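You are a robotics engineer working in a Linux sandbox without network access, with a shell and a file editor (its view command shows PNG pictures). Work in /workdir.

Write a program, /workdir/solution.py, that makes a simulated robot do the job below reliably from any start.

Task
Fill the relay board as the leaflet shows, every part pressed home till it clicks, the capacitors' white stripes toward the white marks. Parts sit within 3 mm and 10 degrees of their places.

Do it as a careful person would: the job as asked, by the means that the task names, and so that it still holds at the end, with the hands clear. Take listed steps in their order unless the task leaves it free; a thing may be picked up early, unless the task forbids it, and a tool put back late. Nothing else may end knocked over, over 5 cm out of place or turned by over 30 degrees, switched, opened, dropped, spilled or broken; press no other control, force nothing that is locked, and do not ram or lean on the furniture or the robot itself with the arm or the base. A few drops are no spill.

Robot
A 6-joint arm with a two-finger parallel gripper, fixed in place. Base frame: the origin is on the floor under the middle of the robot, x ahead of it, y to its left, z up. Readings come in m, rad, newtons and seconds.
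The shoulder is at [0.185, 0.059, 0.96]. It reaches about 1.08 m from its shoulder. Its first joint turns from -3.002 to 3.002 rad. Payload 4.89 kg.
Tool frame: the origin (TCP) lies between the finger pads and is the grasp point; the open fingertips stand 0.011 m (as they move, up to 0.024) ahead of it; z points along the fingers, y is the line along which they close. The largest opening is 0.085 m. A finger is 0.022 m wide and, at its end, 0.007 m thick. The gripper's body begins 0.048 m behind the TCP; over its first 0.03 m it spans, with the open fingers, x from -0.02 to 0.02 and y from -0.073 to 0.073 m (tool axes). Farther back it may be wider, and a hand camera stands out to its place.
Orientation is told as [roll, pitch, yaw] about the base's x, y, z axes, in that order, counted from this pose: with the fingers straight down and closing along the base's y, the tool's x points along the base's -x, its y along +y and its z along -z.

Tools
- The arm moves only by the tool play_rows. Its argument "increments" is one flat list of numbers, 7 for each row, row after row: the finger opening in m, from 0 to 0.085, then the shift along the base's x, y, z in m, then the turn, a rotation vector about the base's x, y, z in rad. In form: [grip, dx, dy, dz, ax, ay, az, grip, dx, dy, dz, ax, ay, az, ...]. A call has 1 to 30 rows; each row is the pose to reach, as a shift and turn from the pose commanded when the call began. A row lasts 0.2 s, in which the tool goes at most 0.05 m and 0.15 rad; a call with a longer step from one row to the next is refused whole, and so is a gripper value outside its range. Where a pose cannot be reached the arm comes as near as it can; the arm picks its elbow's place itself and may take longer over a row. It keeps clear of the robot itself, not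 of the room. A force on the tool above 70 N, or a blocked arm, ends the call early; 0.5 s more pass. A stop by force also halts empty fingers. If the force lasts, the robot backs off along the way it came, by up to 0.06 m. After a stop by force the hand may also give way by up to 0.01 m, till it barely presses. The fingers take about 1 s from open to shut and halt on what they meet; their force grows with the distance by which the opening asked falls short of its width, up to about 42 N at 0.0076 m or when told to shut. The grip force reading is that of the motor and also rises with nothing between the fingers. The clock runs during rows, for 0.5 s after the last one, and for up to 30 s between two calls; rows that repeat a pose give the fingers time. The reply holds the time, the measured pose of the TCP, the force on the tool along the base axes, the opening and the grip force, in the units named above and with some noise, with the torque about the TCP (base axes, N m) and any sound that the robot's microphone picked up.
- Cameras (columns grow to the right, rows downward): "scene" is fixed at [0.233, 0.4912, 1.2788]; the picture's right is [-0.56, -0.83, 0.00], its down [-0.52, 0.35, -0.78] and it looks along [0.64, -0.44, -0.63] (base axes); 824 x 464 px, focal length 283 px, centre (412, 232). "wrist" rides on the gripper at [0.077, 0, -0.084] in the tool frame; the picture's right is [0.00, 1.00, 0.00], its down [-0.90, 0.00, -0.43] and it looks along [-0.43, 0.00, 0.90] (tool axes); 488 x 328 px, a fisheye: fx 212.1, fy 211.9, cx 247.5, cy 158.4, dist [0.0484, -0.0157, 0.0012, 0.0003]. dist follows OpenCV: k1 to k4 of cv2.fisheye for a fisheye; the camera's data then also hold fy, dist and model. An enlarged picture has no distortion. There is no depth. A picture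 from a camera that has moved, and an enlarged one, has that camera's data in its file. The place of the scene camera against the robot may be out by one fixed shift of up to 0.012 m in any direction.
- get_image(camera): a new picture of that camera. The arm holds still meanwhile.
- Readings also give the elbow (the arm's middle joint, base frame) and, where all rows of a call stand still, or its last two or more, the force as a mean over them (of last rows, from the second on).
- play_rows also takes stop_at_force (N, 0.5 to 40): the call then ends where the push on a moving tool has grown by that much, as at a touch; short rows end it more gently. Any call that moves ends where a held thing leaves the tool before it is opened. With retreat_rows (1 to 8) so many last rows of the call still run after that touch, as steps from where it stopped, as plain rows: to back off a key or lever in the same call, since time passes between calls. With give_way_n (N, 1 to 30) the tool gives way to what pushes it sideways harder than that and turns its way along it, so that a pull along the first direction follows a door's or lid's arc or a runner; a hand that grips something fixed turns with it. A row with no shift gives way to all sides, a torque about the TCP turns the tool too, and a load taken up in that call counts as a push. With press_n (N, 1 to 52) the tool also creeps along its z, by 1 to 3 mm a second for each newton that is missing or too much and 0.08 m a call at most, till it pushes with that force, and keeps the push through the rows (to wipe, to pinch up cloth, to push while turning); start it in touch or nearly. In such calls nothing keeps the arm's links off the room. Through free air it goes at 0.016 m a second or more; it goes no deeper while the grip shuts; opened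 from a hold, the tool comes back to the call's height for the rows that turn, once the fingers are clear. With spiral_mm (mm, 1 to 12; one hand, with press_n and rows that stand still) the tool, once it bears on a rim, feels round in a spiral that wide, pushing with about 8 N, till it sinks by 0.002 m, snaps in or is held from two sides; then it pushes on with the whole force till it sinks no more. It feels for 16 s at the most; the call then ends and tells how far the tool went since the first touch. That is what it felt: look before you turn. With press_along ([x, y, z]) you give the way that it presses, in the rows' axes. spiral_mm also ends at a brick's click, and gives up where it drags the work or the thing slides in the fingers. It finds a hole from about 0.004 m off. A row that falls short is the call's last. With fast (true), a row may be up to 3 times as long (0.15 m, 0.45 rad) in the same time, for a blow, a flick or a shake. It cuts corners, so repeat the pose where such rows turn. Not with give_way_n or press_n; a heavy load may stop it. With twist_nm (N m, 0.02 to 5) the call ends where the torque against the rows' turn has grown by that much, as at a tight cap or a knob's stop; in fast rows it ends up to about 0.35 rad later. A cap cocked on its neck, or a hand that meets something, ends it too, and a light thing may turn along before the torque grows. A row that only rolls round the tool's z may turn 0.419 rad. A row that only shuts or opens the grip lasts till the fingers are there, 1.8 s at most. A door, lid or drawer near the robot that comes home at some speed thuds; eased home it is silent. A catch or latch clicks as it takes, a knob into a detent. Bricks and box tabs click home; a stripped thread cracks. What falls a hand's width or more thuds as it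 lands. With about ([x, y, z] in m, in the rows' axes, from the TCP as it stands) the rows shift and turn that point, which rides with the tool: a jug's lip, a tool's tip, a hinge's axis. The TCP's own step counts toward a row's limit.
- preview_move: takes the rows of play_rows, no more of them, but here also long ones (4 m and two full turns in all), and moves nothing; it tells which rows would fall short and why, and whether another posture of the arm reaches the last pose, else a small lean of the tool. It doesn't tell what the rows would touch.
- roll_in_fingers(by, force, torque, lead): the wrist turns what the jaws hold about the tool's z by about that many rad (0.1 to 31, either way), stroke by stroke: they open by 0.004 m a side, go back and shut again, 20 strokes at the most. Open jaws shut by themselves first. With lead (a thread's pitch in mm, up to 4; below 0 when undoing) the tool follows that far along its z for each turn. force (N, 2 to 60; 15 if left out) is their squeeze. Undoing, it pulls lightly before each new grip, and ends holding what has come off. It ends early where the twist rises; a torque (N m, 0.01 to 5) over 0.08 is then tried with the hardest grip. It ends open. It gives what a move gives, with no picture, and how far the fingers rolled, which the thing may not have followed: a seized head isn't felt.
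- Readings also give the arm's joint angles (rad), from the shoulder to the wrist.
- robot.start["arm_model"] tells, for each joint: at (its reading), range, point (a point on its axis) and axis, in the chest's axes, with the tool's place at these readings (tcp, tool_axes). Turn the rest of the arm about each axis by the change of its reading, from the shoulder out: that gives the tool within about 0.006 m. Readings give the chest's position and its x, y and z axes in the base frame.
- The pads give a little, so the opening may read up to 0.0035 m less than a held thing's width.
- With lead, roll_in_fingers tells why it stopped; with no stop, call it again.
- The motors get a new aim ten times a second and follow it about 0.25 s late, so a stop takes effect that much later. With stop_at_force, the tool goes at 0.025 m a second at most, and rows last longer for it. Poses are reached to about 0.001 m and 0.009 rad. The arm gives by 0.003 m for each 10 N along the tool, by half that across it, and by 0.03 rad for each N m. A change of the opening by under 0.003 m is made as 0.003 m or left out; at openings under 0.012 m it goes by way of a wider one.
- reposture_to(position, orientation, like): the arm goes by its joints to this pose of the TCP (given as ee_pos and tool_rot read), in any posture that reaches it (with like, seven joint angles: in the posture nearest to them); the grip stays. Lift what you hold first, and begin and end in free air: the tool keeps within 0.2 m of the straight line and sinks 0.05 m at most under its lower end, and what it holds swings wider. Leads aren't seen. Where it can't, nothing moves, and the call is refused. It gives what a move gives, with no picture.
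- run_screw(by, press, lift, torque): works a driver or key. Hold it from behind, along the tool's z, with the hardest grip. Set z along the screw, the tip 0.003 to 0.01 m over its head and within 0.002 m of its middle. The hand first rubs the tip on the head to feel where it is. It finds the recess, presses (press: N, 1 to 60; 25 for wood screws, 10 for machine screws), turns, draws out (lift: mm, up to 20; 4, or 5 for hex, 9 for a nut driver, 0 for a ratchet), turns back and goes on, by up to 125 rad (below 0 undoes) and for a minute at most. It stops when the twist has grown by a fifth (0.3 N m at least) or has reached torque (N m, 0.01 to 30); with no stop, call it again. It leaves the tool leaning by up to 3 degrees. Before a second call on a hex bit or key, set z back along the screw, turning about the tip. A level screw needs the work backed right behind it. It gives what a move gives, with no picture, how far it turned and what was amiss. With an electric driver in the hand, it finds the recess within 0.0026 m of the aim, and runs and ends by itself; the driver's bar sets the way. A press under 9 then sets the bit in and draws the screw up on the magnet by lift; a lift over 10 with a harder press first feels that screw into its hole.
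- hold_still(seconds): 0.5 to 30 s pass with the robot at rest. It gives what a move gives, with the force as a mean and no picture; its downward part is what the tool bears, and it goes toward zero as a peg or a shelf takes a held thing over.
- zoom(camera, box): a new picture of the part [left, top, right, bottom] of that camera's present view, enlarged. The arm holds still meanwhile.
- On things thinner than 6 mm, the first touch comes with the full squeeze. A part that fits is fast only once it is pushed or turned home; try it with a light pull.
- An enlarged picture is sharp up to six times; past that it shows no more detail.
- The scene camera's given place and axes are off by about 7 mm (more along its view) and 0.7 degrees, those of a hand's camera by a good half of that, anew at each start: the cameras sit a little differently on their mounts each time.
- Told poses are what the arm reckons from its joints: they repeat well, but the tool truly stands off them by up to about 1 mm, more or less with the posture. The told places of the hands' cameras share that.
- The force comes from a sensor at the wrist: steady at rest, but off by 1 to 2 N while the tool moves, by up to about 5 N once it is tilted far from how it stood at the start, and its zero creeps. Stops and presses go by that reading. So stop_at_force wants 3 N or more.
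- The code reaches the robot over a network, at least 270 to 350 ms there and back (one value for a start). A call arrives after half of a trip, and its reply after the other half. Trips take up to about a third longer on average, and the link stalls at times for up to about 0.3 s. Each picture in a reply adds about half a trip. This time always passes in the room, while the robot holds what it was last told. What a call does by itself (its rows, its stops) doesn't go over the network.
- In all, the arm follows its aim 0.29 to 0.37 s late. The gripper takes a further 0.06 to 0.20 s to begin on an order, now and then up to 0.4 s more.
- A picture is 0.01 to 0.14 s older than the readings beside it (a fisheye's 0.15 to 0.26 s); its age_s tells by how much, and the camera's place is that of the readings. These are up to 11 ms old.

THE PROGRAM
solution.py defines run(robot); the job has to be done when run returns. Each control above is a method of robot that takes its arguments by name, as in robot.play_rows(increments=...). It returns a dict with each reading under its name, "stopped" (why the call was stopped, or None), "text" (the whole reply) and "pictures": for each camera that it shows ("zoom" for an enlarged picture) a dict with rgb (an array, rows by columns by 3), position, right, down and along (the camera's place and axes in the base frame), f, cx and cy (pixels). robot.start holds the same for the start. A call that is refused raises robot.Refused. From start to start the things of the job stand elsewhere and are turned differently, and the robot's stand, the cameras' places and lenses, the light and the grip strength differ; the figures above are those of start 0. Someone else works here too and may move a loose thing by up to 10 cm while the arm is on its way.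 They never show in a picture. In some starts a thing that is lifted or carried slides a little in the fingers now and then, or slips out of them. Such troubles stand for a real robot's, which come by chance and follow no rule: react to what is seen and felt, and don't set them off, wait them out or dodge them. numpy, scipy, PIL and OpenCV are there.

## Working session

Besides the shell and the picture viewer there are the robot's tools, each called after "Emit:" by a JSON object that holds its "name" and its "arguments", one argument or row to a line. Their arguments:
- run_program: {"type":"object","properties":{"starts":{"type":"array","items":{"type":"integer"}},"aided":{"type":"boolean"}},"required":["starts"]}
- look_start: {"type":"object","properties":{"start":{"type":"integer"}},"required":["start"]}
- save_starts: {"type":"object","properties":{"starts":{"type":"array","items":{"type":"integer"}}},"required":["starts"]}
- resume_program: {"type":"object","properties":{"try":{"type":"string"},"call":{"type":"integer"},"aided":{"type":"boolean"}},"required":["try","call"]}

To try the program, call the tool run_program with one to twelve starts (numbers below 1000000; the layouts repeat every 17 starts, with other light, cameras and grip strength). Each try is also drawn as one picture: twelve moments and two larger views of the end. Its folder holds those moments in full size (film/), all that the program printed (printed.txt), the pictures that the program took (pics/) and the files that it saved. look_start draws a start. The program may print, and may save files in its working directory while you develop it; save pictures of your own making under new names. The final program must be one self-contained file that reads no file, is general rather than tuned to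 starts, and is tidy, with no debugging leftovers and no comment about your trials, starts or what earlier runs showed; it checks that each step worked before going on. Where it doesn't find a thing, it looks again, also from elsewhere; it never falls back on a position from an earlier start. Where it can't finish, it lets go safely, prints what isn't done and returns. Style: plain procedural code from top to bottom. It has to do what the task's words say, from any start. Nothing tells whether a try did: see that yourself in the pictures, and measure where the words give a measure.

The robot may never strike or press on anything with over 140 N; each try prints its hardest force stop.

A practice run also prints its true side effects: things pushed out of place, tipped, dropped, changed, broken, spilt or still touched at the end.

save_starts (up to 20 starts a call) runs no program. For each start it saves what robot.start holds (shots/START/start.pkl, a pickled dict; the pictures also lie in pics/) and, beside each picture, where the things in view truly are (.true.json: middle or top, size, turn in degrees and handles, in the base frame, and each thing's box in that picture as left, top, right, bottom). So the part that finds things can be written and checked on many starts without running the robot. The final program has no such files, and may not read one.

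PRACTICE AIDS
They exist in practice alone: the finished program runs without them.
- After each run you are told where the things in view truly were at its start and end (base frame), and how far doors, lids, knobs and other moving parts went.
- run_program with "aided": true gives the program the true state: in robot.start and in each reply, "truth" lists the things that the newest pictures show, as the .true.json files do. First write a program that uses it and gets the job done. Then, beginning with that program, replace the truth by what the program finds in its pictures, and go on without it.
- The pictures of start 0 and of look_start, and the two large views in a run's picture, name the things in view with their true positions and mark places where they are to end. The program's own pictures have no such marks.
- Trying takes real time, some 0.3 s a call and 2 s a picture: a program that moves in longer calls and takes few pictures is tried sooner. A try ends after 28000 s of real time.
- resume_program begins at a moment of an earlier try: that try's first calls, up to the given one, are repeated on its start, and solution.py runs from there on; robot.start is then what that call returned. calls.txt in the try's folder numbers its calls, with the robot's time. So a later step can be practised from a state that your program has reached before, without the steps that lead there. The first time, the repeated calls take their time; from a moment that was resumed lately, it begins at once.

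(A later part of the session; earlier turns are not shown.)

```bash
cd /workdir; ls; ls src dev; wc -l src/*.py
```

```text
dev
pics
runs
shots
solution.py
src
start0
v
dev:
ba0.py
base0.py
base1.py
board0.pkl
boards.pkl
build.sh
cal0.pkl
dbg.py
e1.py
e2.py
e3.py
e4.py
e5.py
e6.py
fake.py
lib.py
m_board.py
m_foam.py
m_grip.py
m_parts.py
mont.py
mosaic.py
only.py
ortho.py
parts0.pkl
show.py
t1.py
t10.py
t11.py
t12.py
t13.py
t14.py
t15.py
t16.py
t17.py
t18.py
t2.py
t3.py
t4.py
t5.py
t6.py
t7.py
t8.py
t9.py
truth.pkl
vh.py
world0.pkl
world1.pkl
world10.pkl
world11.pkl
world12.pkl
world13.pkl
world14.pkl
world15.pkl
world16.pkl
world2.pkl
world3.pkl
world4.pkl
world5.pkl
world6.pkl
world7.pkl
world8.pkl
world9.pkl

src:
a_head.py
b_shape.py
c_model.py
c_rig.py
d_edge.py
e_colour.py
f_find.py
g_arm.py
h_room.py
i_look.py
j_plan.py
k_handle.py
l_main.py
   84 src/a_head.py
  133 src/b_shape.py
  114 src/c_model.py
   25 src/c_rig.py
   97 src/d_edge.py
   95 src/e_colour.py
  203 src/f_find.py
  119 src/g_arm.py
   92 src/h_room.py
  155 src/i_look.py
  198 src/j_plan.py
  146 src/k_handle.py
   39 src/l_main.py
 1500 total
```

```bash
cd /workdir; cat src/a_head.py src/b_shape.py src/c_model.py src/c_rig.py
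```

```text
"""Fill the relay board: find each part, stand it up, set it in its socket and press it home.

Lengths are in millimetres, angles in radians, and poses are 4 x 4 matrices.
"""
from types import SimpleNamespace as Record

import cv2
import numpy as np
from scipy.spatial.transform import Rotation

cv2.setNumThreads(1)


# ---------------------------------------------------------------- geometry

X, Y, Z = np.eye(3)
DEG = np.pi / 180


def dot(a, b):
    return np.einsum("...i,...i", a, b)


def unit(v):
    return v / np.sqrt(dot(v, v) + 1e-18)[..., None]


def turn(vector):
    return Rotation.from_rotvec(vector).as_matrix()


def turn_between(a, b):
    """Rotation vector that takes the orientation of pose a to that of pose b."""
    return Rotation.from_matrix(b[:3, :3] @ a[:3, :3].T).as_rotvec()


def pose(position=(0, 0, 0), axes=None):
    result = np.eye(4)
    result[:3, 3] = position
    if axes is not None:
        result[:3, :3] = axes
    return result


def inverse(a):
    return np.linalg.inv(a)


def apply(a, points):
    return np.asarray(points) @ a[:3, :3].T + a[:3, 3]


def shifted(a, vector):
    return pose(vector) @ a


def nudged(a, twist):
    """Pose a after a small shift and turn that are given in its own axes."""
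    return a @ pose(twist[:3], turn(twist[3:]))


def twist_between(a, b):
    change = inverse(a) @ b
    return np.r_[change[:3, 3], Rotation.from_matrix(change[:3, :3]).as_rotvec()]


def distance(a, b):
    return np.linalg.norm(a[:3, 3] - b[:3, 3])


def angle(a, b):
    return np.linalg.norm(turn_between(a, b))


def corners(low, high):
    return np.array(np.meshgrid(*zip(low, high))).reshape(3, -1).T


def span(start, end, step):
    """Middles of equal pieces, each about one step long."""
    count = max(1, round(abs(end - start) / step))
    return start + (np.arange(count) + 0.5) * (end - start) / count


# ---------------------------------------------------------------- shapes

def block(colour, x, y, z, width, depth, height, rounding=0.0):
    """A box centred on x, y that rises from z. One without thickness is a printed mark."""
    low = np.array([x - width / 2, y - depth / 2, z], float)
    return Record(colour=colour, low=low, high=low + [width, depth, height], rounding=rounding, barrel=False)


def barrel(colour, x, y, z, diameter, height, rounding=0.0):
    solid = block(colour, x, y, z, diameter, diameter, height, rounding)
    solid.barrel = True
    return solid


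def block_edges(solid, step):
    """Rows of point, tangent, the two face normals, rounding and side for the edges of a box."""
    rows, axes = [], np.eye(3)
    low, high = solid.low + solid.rounding, solid.high - solid.rounding
    flat = high - low < 1e-6
    for i in np.flatnonzero(high - low > 1.9):
        j, k = (i + 1) % 3, (i + 2) % 3
        for sj in (-1, 1):
            for sk in (-1, 1):
                first, second = sj * axes[j], sk * axes[k]
                if flat[j] or flat[k]:
                    first = second = first if flat[j] else second
                    if first @ (low + high + Z) < 0:
                        continue
                for along in span(low[i] + 0.3, high[i] - 0.3, step):
                    point = np.zeros(3)
                    point[[i, j, k]] = along, (high if sj > 0 else low)[j], (high if sk > 0 else low)[k]
                    rows.append([*point, *axes[i], *first, *second, solid.rounding, 0])
    return rows


def barrel_edges(solid, step):
    """The same for the rims and the two side outlines of a cylinder."""
    rows, middle, radius = [], (solid.low + solid.high) / 2, (solid.high[0] - solid.low[0]) / 2
    flat = solid.high[2] == solid.low[2]
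    for z, face, rounding in ((solid.low[2], -Z, 0), (solid.high[2] - solid.rounding, Z, solid.rounding))[int(flat):]:
        for a in span(0, 2 * np.pi, step / radius):
            out = np.array([np.cos(a), np.sin(a), 0])
            point = np.r_[middle[:2], z] + out * (radius - rounding)
            rows.append([*point, *np.cross(Z, out), *(face if flat else out), *face, rounding, 0])
    if not flat:
        for z in span(solid.low[2] + 1, solid.high[2] - 1 - solid.rounding, step):
            rows += [[*middle[:2], z, *Z, *Z, *Z, radius, side] for side in (-1, 1)]
    return rows


def shape(solids, step=1.5, paint=()):
    """Solids in one frame, with points along their edges. Paint colours the surfaces within it."""
    rows = [np.reshape((barrel_edges if s.barrel else block_edges)(s, step), (-1, 14)) for s in solids]
    owner = np.concatenate([np.full(len(r), i) for i, r in enumerate(rows)])
    low, high = np.array([s.low for s in solids]), np.array([s.high for s in solids])
    size = high.max(0) - low.min(0)
    return Record(solids=solids, paint=[*solids, *paint], edges=np.vstack(rows), owner=owner, lows=low, highs=high,
                  low=low.min(0), high=high.max(0), middle=low.min(0) + size / 2, radius=np.linalg.norm(size) / 2,
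                  body=np.array([s.colour == solids[0].colour for s in solids])[owner],
                  barrels=np.array([s.barrel for s in solids]))


def surface(solids, step):
    """Points spread over the surfaces of solids."""
    points = []
    for solid in solids:
        counts = np.ceil((solid.high - solid.low) / step).astype(int) + 1
        cube = np.stack(np.meshgrid(*(np.linspace(-1, 1, n) for n in counts)), -1).reshape(-1, 3)
        cube = cube[abs(cube).max(1) == 1]
        if solid.barrel:
            cube[:, :2] = unit(cube[:, :2]) * abs(cube[:, :2]).max(1, keepdims=True)
        points.append((solid.low + solid.high + cube * (solid.high - solid.low)) / 2)
    return np.vstack(points)


def cast(form, origins, rays, inset=0.0):
    """For each solid and ray, how far the ray runs before it enters; infinite where it misses."""
    origins, rays = (np.ascontiguousarray(a.T, np.float32) for a in np.broadcast_arrays(origins, rays + 1e-9))
    lows, highs = (a.astype(np.float32)[..., None] for a in (form.lows + inset, form.highs - inset))
    a, b = (lows - origins) / rays, (highs - origins) / rays
    enter, leave = np.minimum(a, b).max(1), np.maximum(a, b).min(1)
    for i in np.flatnonzero(form.barrels):
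        offset, flat = origins[:2] - (lows[i, :2] + highs[i, :2]) / 2, rays[:2]
        square = (flat ** 2).sum(0)
        middle = -(offset * flat).sum(0) / square
        room = ((highs[i, 0] - lows[i, 0]) / 2) ** 2 - ((offset + middle * flat) ** 2).sum(0)
        half = np.sqrt(np.maximum(room, 0) / square)
        enter[i] = np.maximum(enter[i], middle - half)
        leave[i] = np.where(room > 0, np.minimum(leave[i], middle + half), -1)
    return np.where((leave >= enter - 1e-6) & (leave > 0) & (highs >= lows).all(1), enter, np.inf)


def in_the_way(things, point, radius, views):
    """Those solids of the things that may hide some of the space round a point from the views."""
    result = []
    for form, at in things:
        start, *eyes = apply(inverse(at), [point, *(view.camera[:3, 3] for view in views)])
        near = (cast(form, start, np.array(eyes) - start, -radius) < 1).any(1)
        if near.any():
            result.append((Record(lows=form.lows[near], highs=form.highs[near], barrels=form.barrels[near]), at))
    return result


def hidden(points, eye, things):
    """Which of the points lie behind one of the things, each a shape with its pose."""
    result = np.zeros(len(points), bool)
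    for form, at in things:
        result |= cast(form, (points - at[:3, 3]) @ at[:3, :3], (eye - points) @ at[:3, :3], 0.3).min(0) < 1
    return result


def seen_edges(form, eye):
    """Edge points of a shape that face an eye in its own frame.

    Gives their numbers, places, tangents and outward directions, and which are outlines.
    """
    point, tangent, first, second = (form.edges[:, i:i + 3] for i in (0, 3, 6, 9))
    radius, side = form.edges[:, 12], form.edges[:, 13]
    sight = unit(eye - point)
    facing_first, facing_second = dot(first, sight) > 0.03, dot(second, sight) > 0.03
    across = unit(np.cross(tangent, sight))
    across *= np.where(side != 0, side, np.sign(dot(across, first + second)))[:, None]
    outline = (facing_first != facing_second) | (side != 0)
    outward = np.where(outline[:, None], across, unit(first + second))
    point = point + radius[:, None] * outward
    index = np.flatnonzero(facing_first | facing_second | (side != 0))
    start = point[index] + 0.05 * outward[index]
    blocked = cast(form, start, eye - start, 0.1) < 1
    blocked[form.owner[index], np.arange(len(index))] = False
    index = index[~blocked.any(0)]
    return index, point[index], tangent[index], outward[index], outline[index]


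# ---------------------------------------------------------------- the things of the job
# A part's frame lies in the middle of its body's underside, with the axes that it has when seated.
# The board's frame lies on the table under its middle: x to the right, y to the back.

def relay(colour):
    pins = [block("metal", side * x, y, -8, 4.9, 1.6, 8) for side in (-1, 1) for x, y in ((6.8, 8), (4.25, -8))]
    return [block(colour, 0, 0, 4, 21.3, 27.7, 30.8, 1), block("black", 0, 0, 0, 22, 27.9, 5.1, 0.5), *pins,
            block("white", 0, -9.2, 34.8, 10, 3.6, 0)]


def fuse(colour):
    return [block(colour, 0, 0, 0, 9, 29, 20.9, 0.9), *(block("metal", 0, y, -12, 1.4, 8.2, 12) for y in (-8, 8))]


def timer(colour):
    return [block(colour, 0, 0, 0, 50, 15.9, 37.9, 1.2), block("metal", -8.7, 0, -8, 23.3, 1.6, 8),
            block("metal", 14.4, 0, -8, 11.3, 1.6, 8), block("red", 18.4, 0, 37.9, 8.3, 11.2, 0)]


def capacitor(colour):
    return [barrel(colour, 0, 0, 0, 25.1, 40.1, 1.9), barrel("metal", 0, 0, 40.1, 19.1, 0),
            block("white", 0, -11.1, 1.3, 10.1, 1, 36.8), block("white", 0, -10.5, 40.2, 10.1, 3.1, 0),
            *(block("metal", x, 0, -6, 2.1, 2.1, 6) for x in (-5, 5))]


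def plug(colour, ways):
    width = 7.62 * ways + 1.8
    holes = [block("black", 7.62 * (i - ways / 2 + 0.5), -7.6, 4.9, 4.4, 0, 6) for i in range(ways)]
    return [block(colour, 0, 0, 0, width, 15.2, 18.9, 0.9), block("metal", 0, 0, -7.5, width - 3.7, 7, 7.5), *holes]


def heat_sink(colour):
    fins = [block(colour, x, 0, 0, 2, 25, 30) for x in (-9.9, -3.3, 3.3, 9.9)]
    return [*fins, block(colour, 0, 0, 0, 19.8, 10.6, 30), *(block("black", 0, 0, z, 15.7, 5.7, 0) for z in (0, 30))]


def knob(colour):
    return [barrel(colour, 0, 0, 0, 20.5, 17.5, 0.4)]


def cover(colour):
    return [block(colour, 0, 0, 0, 95.1, 40.9, 37.3, 1.5)]


def board():
    top = 16.6
    solids = [block("board", 0, 0, top - 1.6, 289.1, 199.2, 1.6), block("metal", 0, 0, 0, 308.9, 219, 4.9),
              block("black", -78, 0, top, 96, 42.1, 2.2), block("grey", -78, 0, top + 2.2, 88.3, 34.4, 10.5),
              block("grey", 98, 68, top, 54.4, 14.5, 8.8), block("black", 89.3, 68, top + 8.8, 24.6, 2.3, 0),
              block("black", 112.4, 68, top + 8.8, 12.8, 2.3, 0),
              block("black", 117, 0, top, 23.7, 13.6, 3.5), block("black", 117, 0, top + 3.5, 14.85, 4.85, 18.6)]
    for x in (-117, -71, -25, 21):
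        solids.append(block("grey", x, 68, top, 27.5, 32.35, 8.8))
        solids += [block("black", x + side * dx, 68 + dy, top + 8.8, 6.5, 2.2, 0)
                   for side in (-1, 1) for dx, dy in ((6.8, 8), (4.25, -8))]
    solids += [block("black", x, y, top + 12.7, 2.2, 9.7, 0) for x in FUSE_PLACES for y in (-8, 8)]
    for x in (12, 62):
        solids.append(block("grey", x, 0, top, 27.4, 27.4, 7.3))
        solids += [block("black", x + dx, 0, top + 7.3, 3.7, 3.7, 0) for dx in (-5, 5)]
    for x, width in ((-118, 20.35), (-68, 28), (-8, 35.65)):
        solids += [block("green", x, -66, top, width, 14.2, 8.8), block("black", x, -66, top + 8.8, width - 5, 9.3, 0)]
    for x in (58, 113):
        solids += [barrel("metal", x, -66, top, 21.6, 8.6), barrel("metal", x, -66, top + 8.6, 5.8, 15)]
    return solids


def foam(pockets):
    return [block("pink", 0, 0, 0, 196.3, 124.3, 18), *(block("black", x, y, 18, w, d, 0) for x, y, w, d in pockets)]


def new_part(name, solids, socket, pockets=(), rests=(X,), turns=1, depth=None, paint=(), reversible=False):
    """A part with its socket (x, y, seat height) and its pockets (foam, x, y) in a foam block.

    rests are axes of the part that may point up where it lies, turns tells how many ways round it
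    fits, depth how far it goes in, and reversible whether both of its ends are alike.
    """
    form, body = shape(solids, 1.2, paint), shape([s for s in solids if s.colour != "metal"], 99)
    ways = [pose(body.middle, turn(Z * 2 * np.pi * i / turns) @ turn(X * np.pi * end)) @ pose(-body.middle)
            for i in range(turns) for end in range(1 + reversible)]
    return Record(name=name, colour=solids[0].colour, form=form, coarse=shape(solids, 3, paint), low=body.low,
                  high=body.high, middle=body.middle, barrel=solids[0].barrel, skin=surface(solids, 4),
                  socket=pose(socket), pockets=pockets, rests=rests, ways=ways, depth=depth or -form.low[2],
                  at=None, last_seen=None, home=False)


def leaflet_parts():
    """The parts in the order of the leaflet's steps."""
    across = (-72.9, -24.3, 24.3, 72.9)
    rolls = [turn(Z * a * DEG) @ -Y for a in (0, 120, 240)]
    stripe = [block("white", 0, -12.4, 1.3, 10.1, 2, 36.8)]
    parts = [new_part(f"{colour} relay", relay(colour), (x, 68, 25.4), [(0, p, 36) for p in across])
             for colour, x in zip(("orange", "blue", "blue", "orange"), (-117, -71, -25, 21))]
    parts += [new_part(f"{colour} fuse", fuse(colour), (x, 0, 29.3), [(0, p, -36) for p in across], turns=2)
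              for colour, x in zip(("yellow", "green", "red", "blue"), FUSE_PLACES)]
    parts.append(new_part("fuse cover", cover("clear"), (-78, 0, 18.8), (), (Z,), 2, 31.4))
    parts.append(new_part("heat sink", heat_sink("gold"), (117, 0, 20.1), (), (X, Y), 2, 18.6, reversible=True))
    parts += [new_part("capacitor", capacitor("purple"), (x, 0, 23.9), [(1, -72.9, 36), (1, 72.9, 36)], rolls,
                       paint=stripe) for x in (12, 62)]
    parts.append(new_part("timer", timer("cream"), (98, 68, 25.4), [(1, 0, 36)], (Y,)))
    parts += [new_part(f"{colour} knob", knob(colour), (x, -66, 26), (), (Z,), 12, 14)
              for colour, x in (("red", 58), ("white", 113))]
    parts += [new_part(f"{ways}-way plug", plug("green", ways), (x, -66, 25.4), [(1, p, -36)], (-Y,))
              for ways, x, p in ((2, -118, 72.9), (3, -68, -72.9), (4, -8, 0))]
    return parts


FUSE_PLACES = (-110.7, -88.9, -67.1, -45.3)
BOARD = shape(board(), 3)
LEAFLET = shape([block("paper", 0, 0, 0, 421, 1, 302)], 6)
FOAMS = (shape(foam([(x, *rest) for x in (-72.9, -24.3, 24.3, 72.9) for rest in ((36, 19.3, 18.55), (-36, 2.4, 25))]), 2),
         shape(foam([(-72.9, 36, 12.9, 2.9), (0, 36, 40.9, 2.55), (72.9, 36, 12.9, 2.9),
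                     (-72.9, -36, 21.6, 7.75), (0, -36, 29.3, 7.75), (72.9, -36, 14.1, 7.75)]), 2))


# ---------------------------------------------------------------- the hand, in the tool's frame

FINGER = shape([block("black", 0, thickness / 2, -start, width, thickness, start - end)
                for width, thickness, start, end in ((22, 7.5, 38, 0), (22, 13, 38, 13), (28, 33, 60, 33))], 99)
HAND = [block("black", 0, 0, -100, 40, 142, 52), barrel("black", 0, 0, -160, 78, 72),
        block("black", -40, 0, -115, 28, 34, 38), block("black", 83, 0, -113, 37, 30, 36),
        block("black", 55, 0, -135, 50, 20, 35), barrel("black", 0, 0, -295, 84, 135)]
FINGER_POINTS = corners(FINGER.lows[0], FINGER.highs[0]), surface(FINGER.solids, 4)
HAND_POINTS = np.vstack([corners(s.low, s.high) for s in HAND if not s.barrel]), surface(HAND, 12)


def fingertip(opening):
    """How far the fingertips stand ahead of the TCP."""
    return np.sqrt(57.5 ** 2 - (opening / 2 - 5.7) ** 2) - 33


def finger_poses(tools, opening):
    """Poses of the two fingers, each with its origin at the inner edge of its tip."""
    offset = np.stack(np.broadcast_arrays(0, opening / 2, fingertip(opening), 1), -1)[..., None]
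    fingers = [tools * [1, 1, 1, 1], tools * [-1, -1, 1, 1]]
    for finger in fingers:
        finger[..., 3:] = finger @ offset
    return fingers
```

```bash
cd /workdir; cat src/d_edge.py src/e_colour.py src/f_find.py
```

```text
# ---------------------------------------------------------------- fitting shapes to pictures

def project(view, points):
    """Pixel places (column, row) and depths of points in the base frame."""
    local = (points - view.camera[:3, 3]) @ view.camera[:3, :3]
    depth = np.maximum(local[..., 2], 1.0)
    return view.f * local[..., :2] / depth[..., None] + view.centre, depth


def inside(view, pixels, margin=2):
    return ((pixels > margin) & (pixels < np.array(view.rgb.shape[1::-1]) - 1 - margin)).all(-1)


def sample(image, pixels):
    flat = pixels.reshape(len(pixels), -1, 2).astype(np.float32)
    values = cv2.remap(image, flat, None, cv2.INTER_LINEAR, borderMode=cv2.BORDER_REPLICATE)
    return values.reshape(pixels.shape[:-1] + image.shape[2:])


def edge_strength(view, pixels, along, across, offsets):
    """Contrast across lines through the pixels, at the given offsets, whatever the brightness."""
    line = (pixels + offsets[:, None, None] * across).astype(np.float32)
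    step = (2.5 * along).astype(np.float32)
    profile = sum(sample(view.smooth, line + k * step) for k in (-1, 0, 1))
    level = profile.mean(0)
    slope = np.gradient(profile, axis=0) / (level + level.mean(1, keepdims=True) + 60)
    grey = (slope[..., 0] + slope[..., 1] + slope[..., 2]) ** 2 / 9
    power = 3 * (slope[..., 0] ** 2 + slope[..., 1] ** 2 + slope[..., 2] ** 2) - 8 * grey
    return np.sqrt(np.maximum(power, 0)).T * 2 / (offsets[1] - offsets[0])


def match_edges(form, at, view, reach, others=(), tinted=False):
    """Pair the visible edge points of a shape with picture edges no more than reach away.

    If tinted, the outline of the shape's body prefers edges where the body's colour ends.
    """
    eye = view.camera[:3, 3]
    index, local, tangent, outward, outline = seen_edges(form, apply(inverse(at), eye))
    world = apply(at, local)
    pixels, depth = project(view, world)
    keep = inside(view, pixels, 5) & ~hidden(world, eye, [*view.hand, *others])
    if keep.sum() < 3:
        return None
    index, local, tangent, outward, outline, world, pixels, depth = (
        a[keep] for a in (index, local, tangent, outward, outline, world, pixels, depth))
    along = unit(project(view, world + 0.1 * tangent @ at[:3, :3].T)[0] - pixels)
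    across = along[:, ::-1] * [-1, 1]
    scale = depth / view.f
    limit = max(reach / np.median(scale), 1.6)
    offsets = np.linspace(-1, 1, 2 * int(min(limit, 11) + 2) + 1) * (limit + 1.5)
    strength = edge_strength(view, pixels, along, across, offsets)
    left, middle, right = strength[:, :-2], strength[:, 1:-1], strength[:, 2:]
    merit = np.sqrt(middle) * np.exp(-0.7 * (offsets[1:-1] / limit) ** 2) * ((middle >= left) & (middle >= right))
    if tinted:
        out = np.sign(dot(project(view, world + outward @ at[:3, :3].T)[0] - pixels, across))[:, None]
        line = pixels[:, None] + offsets[None, 1:-1, None] * across[:, None]
        within, without = (sample(colour_map(view, form.solids[0].colour), line + (side * out * across)[:, None])
                           for side in (-2.5, 2.5))
        body = outline & form.body[index]
        merit[body] *= 0.3 + np.clip(within - without, 0, 1)[body]
    best = np.arange(len(index)), merit.argmax(1)
    left, middle, right = left[best], middle[best], right[best]
    fraction = np.clip(0.5 * (right - left) / np.maximum(2 * middle - left - right, 1e-6), -0.5, 0.5)
    error = (offsets[1:-1][best[1]] + fraction * (offsets[1] - offsets[0])) * scale
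    clarity = np.where(merit[best] > 0, middle ** 2 / (middle ** 2 + 0.035 ** 2), 0)
    slant = dot(pixels - view.centre, across) / view.f
    normal = np.c_[across, -slant] @ view.camera[:3, :3].T
    soft = ~outline & (form.edges[index, 12] > 0)
    return Record(index=index, local=local, world=world, pixels=pixels, normal=normal, error=error, scale=scale,
                  clarity=clarity, weight=clarity * np.where(soft, 0.2, 1.0), soft=soft)


def solve(rows, errors, weights, tolerance, stiffness, pull):
    """Robust least squares, with a spring of the given stiffness that pulls toward a prior."""
    step = np.zeros(rows.shape[1])
    for widen in (2.0, 1.3, 1.0, 1.0):
        w = weights / (1 + ((errors - rows @ step) / (tolerance * widen)) ** 2) ** 2
        step = np.linalg.solve((rows.T * w) @ rows + stiffness, (rows.T * w) @ errors + stiffness @ pull)
    return step


def refine(form, at, views, reaches, give, others=(), prior=None):
    """Slide a shape onto the picture edges. give is the 6 x 6 stiffness that holds it to the prior."""
    prior = at if prior is None else prior
    for reach in reaches:
        matches = [m for m in (match_edges(form, at, v, reach, others, reach > 2) for v in views) if m]
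        if not matches:
            break
        normal = np.vstack([m.normal for m in matches]) @ at[:3, :3]
        local = np.vstack([m.local for m in matches])
        error, weight, scale = (np.concatenate([getattr(m, k) for m in matches]) for k in ("error", "weight", "scale"))
        rows = np.c_[normal, np.cross(local, normal)]
        at = nudged(at, solve(rows, error, weight, np.maximum(0.5 * reach, 0.8 * scale), give,
                              twist_between(at, prior)))
    return at


# ---------------------------------------------------------------- colours

TABLE_TINT = np.array([1.22, 1.0, 0.76], np.float32)
TINTS = {  # hue and its spread in degrees, least and greatest saturation
    "blue": (111, 16, 0.10, 1), "purple": (75, 17, 0.10, 1), "board": (195, 9, 0.12, 1), "green": (212, 17, 0.13, 1),
    "yellow": (276, 11, 0.34, 1), "gold": (283, 11, 0.38, 1), "orange": (305, 13, 0.45, 1), "red": (328, 12, 0.38, 1),
    "pink": (332, 14, 0.09, 0.36), "table": (301, 12, 0.17, 0.42), "cream": (285, 50, -1, 0.17),
    "white": (0, 360, -1, 0.15), "paper": (0, 360, -1, 0.16), "clear": (295, 40, -1, 0.22)}
PALE = ["metal", "grey", "black", "board", "pink", "cream", "white", "clear"]
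LIKE = {"green": ["board"], "red": ["pink"], "yellow": ["gold"], "gold": ["yellow"],
        "cream": PALE, "white": PALE, "paper": PALE, "clear": PALE + list(TINTS)}
cameras = Record(white={"wrist": np.ones(3, np.float32), "scene": np.ones(3, np.float32)}, mount=None)


def ramp(value, width):
    return np.clip(0.5 + value / width, 0, 1)


def colour_map(view, colour):
    """For each pixel, from 0 to 1, how much it looks like this colour."""
    if not view.maps:
        red, green, blue = np.moveaxis(view.smooth / cameras.white[view.source], 2, 0)
        level = np.maximum(np.maximum(red, green), blue) + 10
        size, hue = cv2.cartToPolar((red - green) * 0.707, (2 * blue - red - green) * 0.408, angleInDegrees=True)
        view.maps.update(hue=hue, saturation=size / level, black=ramp(0.4 - level / np.median(level), 0.3))
    if colour not in view.maps:
        hue, spread, least, most = TINTS[colour]
        saturation = view.maps["saturation"]
        off = abs((view.maps["hue"] - hue + 180) % 360 - 180) * (saturation > 0.07)
        view.maps[colour] = (ramp(spread - off, 8) * ramp(saturation - least, 0.1)
                             * ramp(most - saturation, 0.12)).astype(np.float32)
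    return view.maps[colour]


def grid(frame, xs, ys, z):
    """Points in a level plane, by rows and columns, given in a frame that lies on the table."""
    return apply(frame, np.stack([*np.meshgrid(xs, ys), np.full((len(ys), len(xs)), z)], -1))


def shadow(view, things, colours=None, margin=3):
    """Mask of the pixels that these things take up; with colours, only their solids of those colours."""
    mask = np.zeros(view.rgb.shape[:2], np.uint8)
    for form, at in things:
        for solid in form.solids:
            if colours is None or solid.colour in colours:
                pixels, depth = project(view, apply(at, corners(solid.low, solid.high)))
                if (depth > 20).sum() > 2:
                    hull = cv2.convexHull(pixels[depth > 20].clip(-9e3, 9e3).round().astype(np.int32))
                    cv2.fillConvexPoly(mask, hull, 1)
    return cv2.dilate(mask, np.ones((2 * margin + 1,) * 2, np.uint8))


def from_above(views, colour, points, known=()):
    """How much each point of a grid has this colour in the views, and how many views show it."""
    total, count, most = np.zeros((3, *points.shape[:2]), np.float32)
    for view in views:
        pixels = project(view, points)[0]
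        masked = shadow(view, view.hand) | shadow(view, known, [colour, "paper", *LIKE.get(colour, [])], 1)
        seen = inside(view, pixels) & (sample(masked, pixels) == 0)
        level = seen * sample(colour_map(view, colour), pixels)
        total, count, most = total + level, count + seen, np.maximum(most, level)
    return 0.7 * total / np.maximum(count, 1) + 0.3 * most, count


def rectangles(level, seen, step, width, depth, turns):
    """How much brighter than its rim a rectangle is about each cell, at the best of these turns."""
    half = int(np.hypot(width, depth) / 2 / step + 12 / step)
    x, y = np.meshgrid(*[np.arange(-half, half + 1) * step] * 2)
    scores = []
    for a in turns:
        out = np.maximum(abs(x * np.cos(a) + y * np.sin(a)) - width / 2, abs(y * np.cos(a) - x * np.sin(a)) - depth / 2)
        means = []
        for region in ((out < 0) & (out > -25), (out > 2) & (out < 12)):
            kernel = (region / region.sum()).astype(np.float32)
            share = cv2.filter2D(seen.astype(np.float32), -1, kernel, borderType=cv2.BORDER_CONSTANT)
            total = cv2.filter2D(level * seen, -1, kernel, borderType=cv2.BORDER_CONSTANT)
            means.append((total / np.maximum(share, 0.05), share))
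        scores.append((means[0][0] - means[1][0]) * np.minimum(1, 1.3 * means[0][1]) * (means[1][1] > 0.2))
    return np.max(scores, 0), np.asarray(turns)[np.argmax(scores, 0)]


def find_rectangles(views, colour, frame, reach, size, turns, known=(), step=3.0, most=1):
    """Poses and contrasts of the best level rectangles of this colour within reach of a frame's origin."""
    xs, ys = (np.arange(-r - size[0] * 0.7, r + size[0] * 0.7, step) for r in reach)
    level, count = from_above(views, colour, grid(frame, xs, ys, size[2]), known)
    score, turned = rectangles(level, count > 0, step, *size[:2], turns)
    score *= (abs(xs) < reach[0]) & (abs(ys) < reach[1])[:, None]
    found = []
    for _ in range(most):
        row, column = np.unravel_index(score.argmax(), score.shape)
        found.append((frame @ pose([xs[column], ys[row], 0], turn(Z * turned[row, column])), score.max()))
        score[np.hypot(xs - xs[column], ys[:, None] - ys[row]) < 0.75 * size[1]] = -1
    return found


# ---------------------------------------------------------------- finding how a part lies

LOOSE = np.diag([0.02] * 3 + [20] * 3)
world = Record(board=None, foams=[None, None], leaflet=None, parts=[])


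def level_give(at, slide=0.02, tilt=3000):
    """Stiffness that lets a thing slide and turn on the table, but hardly rise or tilt."""
    up = np.outer(at[2, :3], at[2, :3])
    return np.block([[slide * np.eye(3) + tilt / 1000 * up, 0 * up], [0 * up, 10 * up + tilt * (np.eye(3) - up)]])


def resting(part, up, heading, place):
    """Pose of a part that rests at this place with the given one of its axes up."""
    level = unit(np.cross(up, Z)) if abs(up[2]) < 0.9 else X
    axes = turn(Z * heading) @ np.array([level, np.cross(up, level), up])
    if part.barrel and abs(up[2]) < 0.9:
        below = part.high[0]
    else:
        below = -((corners(part.form.low, part.form.high) - part.middle) @ up).min()
    return pose(place + Z * below - axes @ part.middle, axes)


def colour_match(form, at, view, others):
    """How well each pixel on a shape has its colour, and how much of the body's colour lies round it."""
    eye = view.camera[:3, 3]
    pixels, depth = project(view, apply(at, corners(form.low - 3, form.high + 3)))
    pixels = np.stack(np.meshgrid(*np.linspace(pixels.min(0), pixels.max(0), 48).T), -1)
    rays = np.c_[(pixels.reshape(-1, 2) - view.centre) / view.f, np.ones(48 * 48)] @ view.camera[:3, :3].T
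    back = inverse(at)
    far = cast(form, apply(back, eye), rays @ back[:3, :3].T).min(0)
    hit = np.isfinite(far)
    points = eye + np.where(hit, far, depth.mean())[:, None] * rays
    seen = inside(view, pixels).ravel() & ~hidden(points, eye, [*view.hand, *others])
    local, body = apply(back, points), sample(colour_map(view, form.solids[0].colour), pixels).ravel()
    agreement, other = body.copy(), (1 - body) * (1 - 0.6 * sample(colour_map(view, "table"), pixels).ravel())
    for solid in form.paint:
        if solid.colour != form.solids[0].colour:
            within = ((local > solid.low - 0.05) & (local < solid.high + 0.05)).all(1)
            mark = sample(colour_map(view, "red"), pixels).ravel() if solid.colour == "red" else other
            agreement[within] = mark[within]
    rim = cv2.dilate(hit.reshape(48, 48).astype(np.uint8), np.ones((5, 5), np.uint8)).ravel() > hit
    return agreement[seen & hit], body[seen & rim]


def edge_support(form, at, views, others=(), reach=1.0):
    """The share of a shape's edges that the views bear out, and the same weighed by how many they show."""
    found = count = 0.0
    for view in views:
        match = match_edges(form, at, view, reach, others)
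        if match:
            found += (match.weight * np.exp(-(match.error / np.maximum(0.4 * reach, 0.7 * match.scale)) ** 2)).sum()
            count += np.where(match.soft, 0.2, 1).sum()
    return found / (count + 5), (found - 0.4 * count) / (0.3 * len(form.edges) * len(views))


def judge(form, at, views, others=(), reach=1.0):
    """How well a shape at this pose explains the views, in edges and in colours."""
    on, around = (np.concatenate(m) for m in zip(*(colour_match(form, at, view, others) for view in views)))
    return edge_support(form, at, views, others, reach)[1] + on.sum() / (len(on) + 5) - around.sum() / (len(around) + 5)


def alike(part, a, b, degrees=35):
    """Whether two poses of a part are turned about the same, where its symmetries are allowed for."""
    return max(np.trace((a @ way)[:3, :3].T @ b[:3, :3]) for way in part.ways) > 1 + 2 * np.cos(degrees * DEG)


def other_ways(part, at):
    """The poses that fill about the same room: rolled about the part's axis, or end for end."""
    if abs(at[2, 2]) > 0.7 and part.rests[0] is Z:
        return [at]
    rolls = np.arange(0, 360, 20 if part.barrel else 90) * DEG
    ends = [np.eye(3)] + [turn(unit(at[2, :3] * (X + Y)) * np.pi)] * int(abs(at[2, 2]) < 0.7)
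    ways = []
    for way in (at @ pose(part.middle, end @ turn(Z * a)) @ pose(-part.middle) for end in ends for a in rolls):
        if len(part.ways) == 1 or not any(alike(part, way, known) for known in ways):
            ways.append(way)
    return ways


def best_fit(part, starts, views, others, close=True):
    """Fit the part from each starting pose. Gives the best score and its pose."""
    rough = [refine(part.coarse, at, views[:2], (7, 4, 2.1), level_give(at), others) for at in starts]
    rough.sort(key=lambda at: -judge(part.coarse, at, views[:2], others, 2.0))
    fits = [refine(part.coarse, at, views, (3, 2.1, 1.2, 0.8), LOOSE if close else level_give(at, 0.02, 300), others)
            for at in rough[:3]]
    return max(((judge(part.coarse, at, views, others), at) for at in fits), key=lambda fit: fit[0])


def best_way(part, at, views, others):
    """Settle which way round a part lies. Gives its pose, its score and its lead over the other ways."""
    ways = sorted(other_ways(part, at), key=lambda way: -judge(part.coarse, way, views, others, 2.5))
    fits = [refine(part.coarse, way, views, (2.1, 1.2, 0.8), LOOSE, others) for way in ways[:8]]
    scores = np.array([judge(part.form, at, views, others) for at in fits])
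    best = refine(part.form, fits[scores.argmax()], views, (1.2, 0.8, 0.5), LOOSE, others)
    second = max((score for score, at in zip(scores, fits) if not alike(part, at, best)), default=0)
    return best, scores.max(), scores.max() - second


def rested(part, at):
    """The pose in which a part lies flat on the table, if this one is hardly another."""
    up = at[2, :3]
    flat = unit(up * (X + Y)) if part.barrel and abs(up[2]) < 0.7 else np.sign(up) * (abs(up) == abs(up).max())
    level = pose(axes=at[:3, :3] @ turn(np.cross(flat, up)))
    level[:3, 3] = apply(at, part.middle) - apply(level, part.middle)
    drop = apply(level, part.middle)[2] - apply(resting(part, flat, 0, world.board[:3, 3]), part.middle)[2]
    return shifted(level, -drop * Z) if flat @ up > np.cos(4 * DEG) and drop < 1.2 else at


def lying_near(part, place):
    """Poses in which a part may rest at a place."""
    starts = []
    for at in (resting(part, up, heading * DEG, place) for up in part.rests for heading in range(0, 360, 30)):
        if len(part.ways) == 1 or not any(alike(part, at, known, 10) for known in starts):
            starts.append(at)
    return starts


def views_of(point, views, others, most=3):
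    """The sharpest of the views that show this point."""
    good = [v for v in views if inside(v, project(v, point)[0], 12) and not in_the_way(v.hand, point, 8, [v])
            and not in_the_way(others, point + 8 * Z, 0, [v])]
    return sorted(good, key=lambda v: np.linalg.norm(v.camera[:3, 3] - point) / v.f)[:most]


def fixtures():
    found = [(BOARD, world.board), (LEAFLET, world.leaflet), *zip(FOAMS, world.foams)]
    return [(form, at) for form, at in found if at is not None]


def things(but=None):
    return fixtures() + [(p.coarse, p.at) for p in world.parts if p.at is not None and p is not but]


def loose_parts():
    return [part for part in world.parts if part.at is not None and not part.home]


def find_leaflet(views):
    turns = np.arange(-30, 31, 3) * DEG
    spot, _ = find_rectangles(views, "paper", world.board @ pose([0, 240, 0]), (120, 100), (421, 70, 20), turns,
                              [(BOARD, world.board)], 5)[0]
    fits = [spot @ pose([x, -35, 0], turn(-29.7 * DEG * X)) for x in (-12, 0, 12)]
    fits = [refine(LEAFLET, at, views, (14, 9, 5, 3, 2), level_give(at)) for at in fits]
    world.leaflet = max(fits, key=lambda at: edge_support(LEAFLET, at, views, reach=3)[1])


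def find_foam(side, views):
    """Find the left (0) or the right (1) foam block."""
    near, form = world.board @ pose([560 * side - 280, 0, 0]), FOAMS[side]
    spot, _ = find_rectangles(views, "pink", near, (150, 150), (196, 124, 18), np.arange(-40, 41, 4) * DEG, step=4)[0]
    world.foams[side] = refine(form, spot, views, (7, 4, 2.5, 1.5, 1), level_give(spot))


def colour_spots(part, views, frame, reach, known, most=1):
    """Places within reach of a frame's origin where the part's colour stands out, and by how much."""
    size = np.sort(part.high - part.low)[::-1]
    turns = span(0, np.pi, 15 * DEG) if size[0] > 60 else [0]
    footprint = (*(size[:2] if size[0] > 60 else [np.sqrt(size[0] * size[1])] * 2), 0.7 * size[2])
    found = find_rectangles(views, part.colour, frame, reach, footprint, turns, known, most=most)
    return [(spot[:3, 3], contrast) for spot, contrast in found if contrast > 0.15]


def middle_of(part):
    return apply(part.at, part.middle)


def lose(part, near):
    """Forget how a part lies; it is to be looked for near this point."""
    part.at, part.last_seen = None, near


def find_parts(parts, views):
    """Give each of these parts the place in the views that suits it best, if there is one."""
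    area = world.board @ pose([0, 125, 0])
    for group in ([p for p in parts if p.colour not in PALE], *([p for p in parts if p.colour == c] for c in PALE)):
        known, fits = things(), []
        for part in {p.name: p for p in group}.values():
            spots = colour_spots(part, views, area, (560, 325), known, 5)
            for place, contrast in spots:
                seen = views_of(place + 12 * Z, views, known)
                if seen and contrast > 0.35 * spots[0][1]:
                    others = in_the_way(known, place + 12 * Z, part.form.radius + 5, seen)
                    score, at = best_fit(part, lying_near(part, place), seen, others, close=False)
                    fits.append((score + contrast, part.name, at))
        for score, name, at in sorted(fits, key=lambda fit: -fit[0]):
            part = next((p for p in group if p.name == name and p.at is None), None)
            if part and score > 0.6 and all(np.linalg.norm(apply(at, part.middle) - middle_of(p)) > 14
                                            for p in world.parts if p.at is not None):
                part.at, part.score = at, score
    for view in views:
        view.maps = {}


def fit_closely(part, views):
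    """Fit a part to close views of the place where it is thought to be. Gives its score and lead."""
    known, ground = things(but=part), np.r_[middle_of(part)[:2], world.board[2, 3]]
    place = (colour_spots(part, views, pose(ground), (22, 22), known) or [(ground, 0)])[0][0]
    others = in_the_way(known, middle_of(part), part.form.radius + 10, views)
    rough = best_fit(part, [part.at, *lying_near(part, place)], views, others)[1]
    at, score, lead = best_way(part, rough, views, others)
    part.at = rested(part, at)
    return score, lead
```

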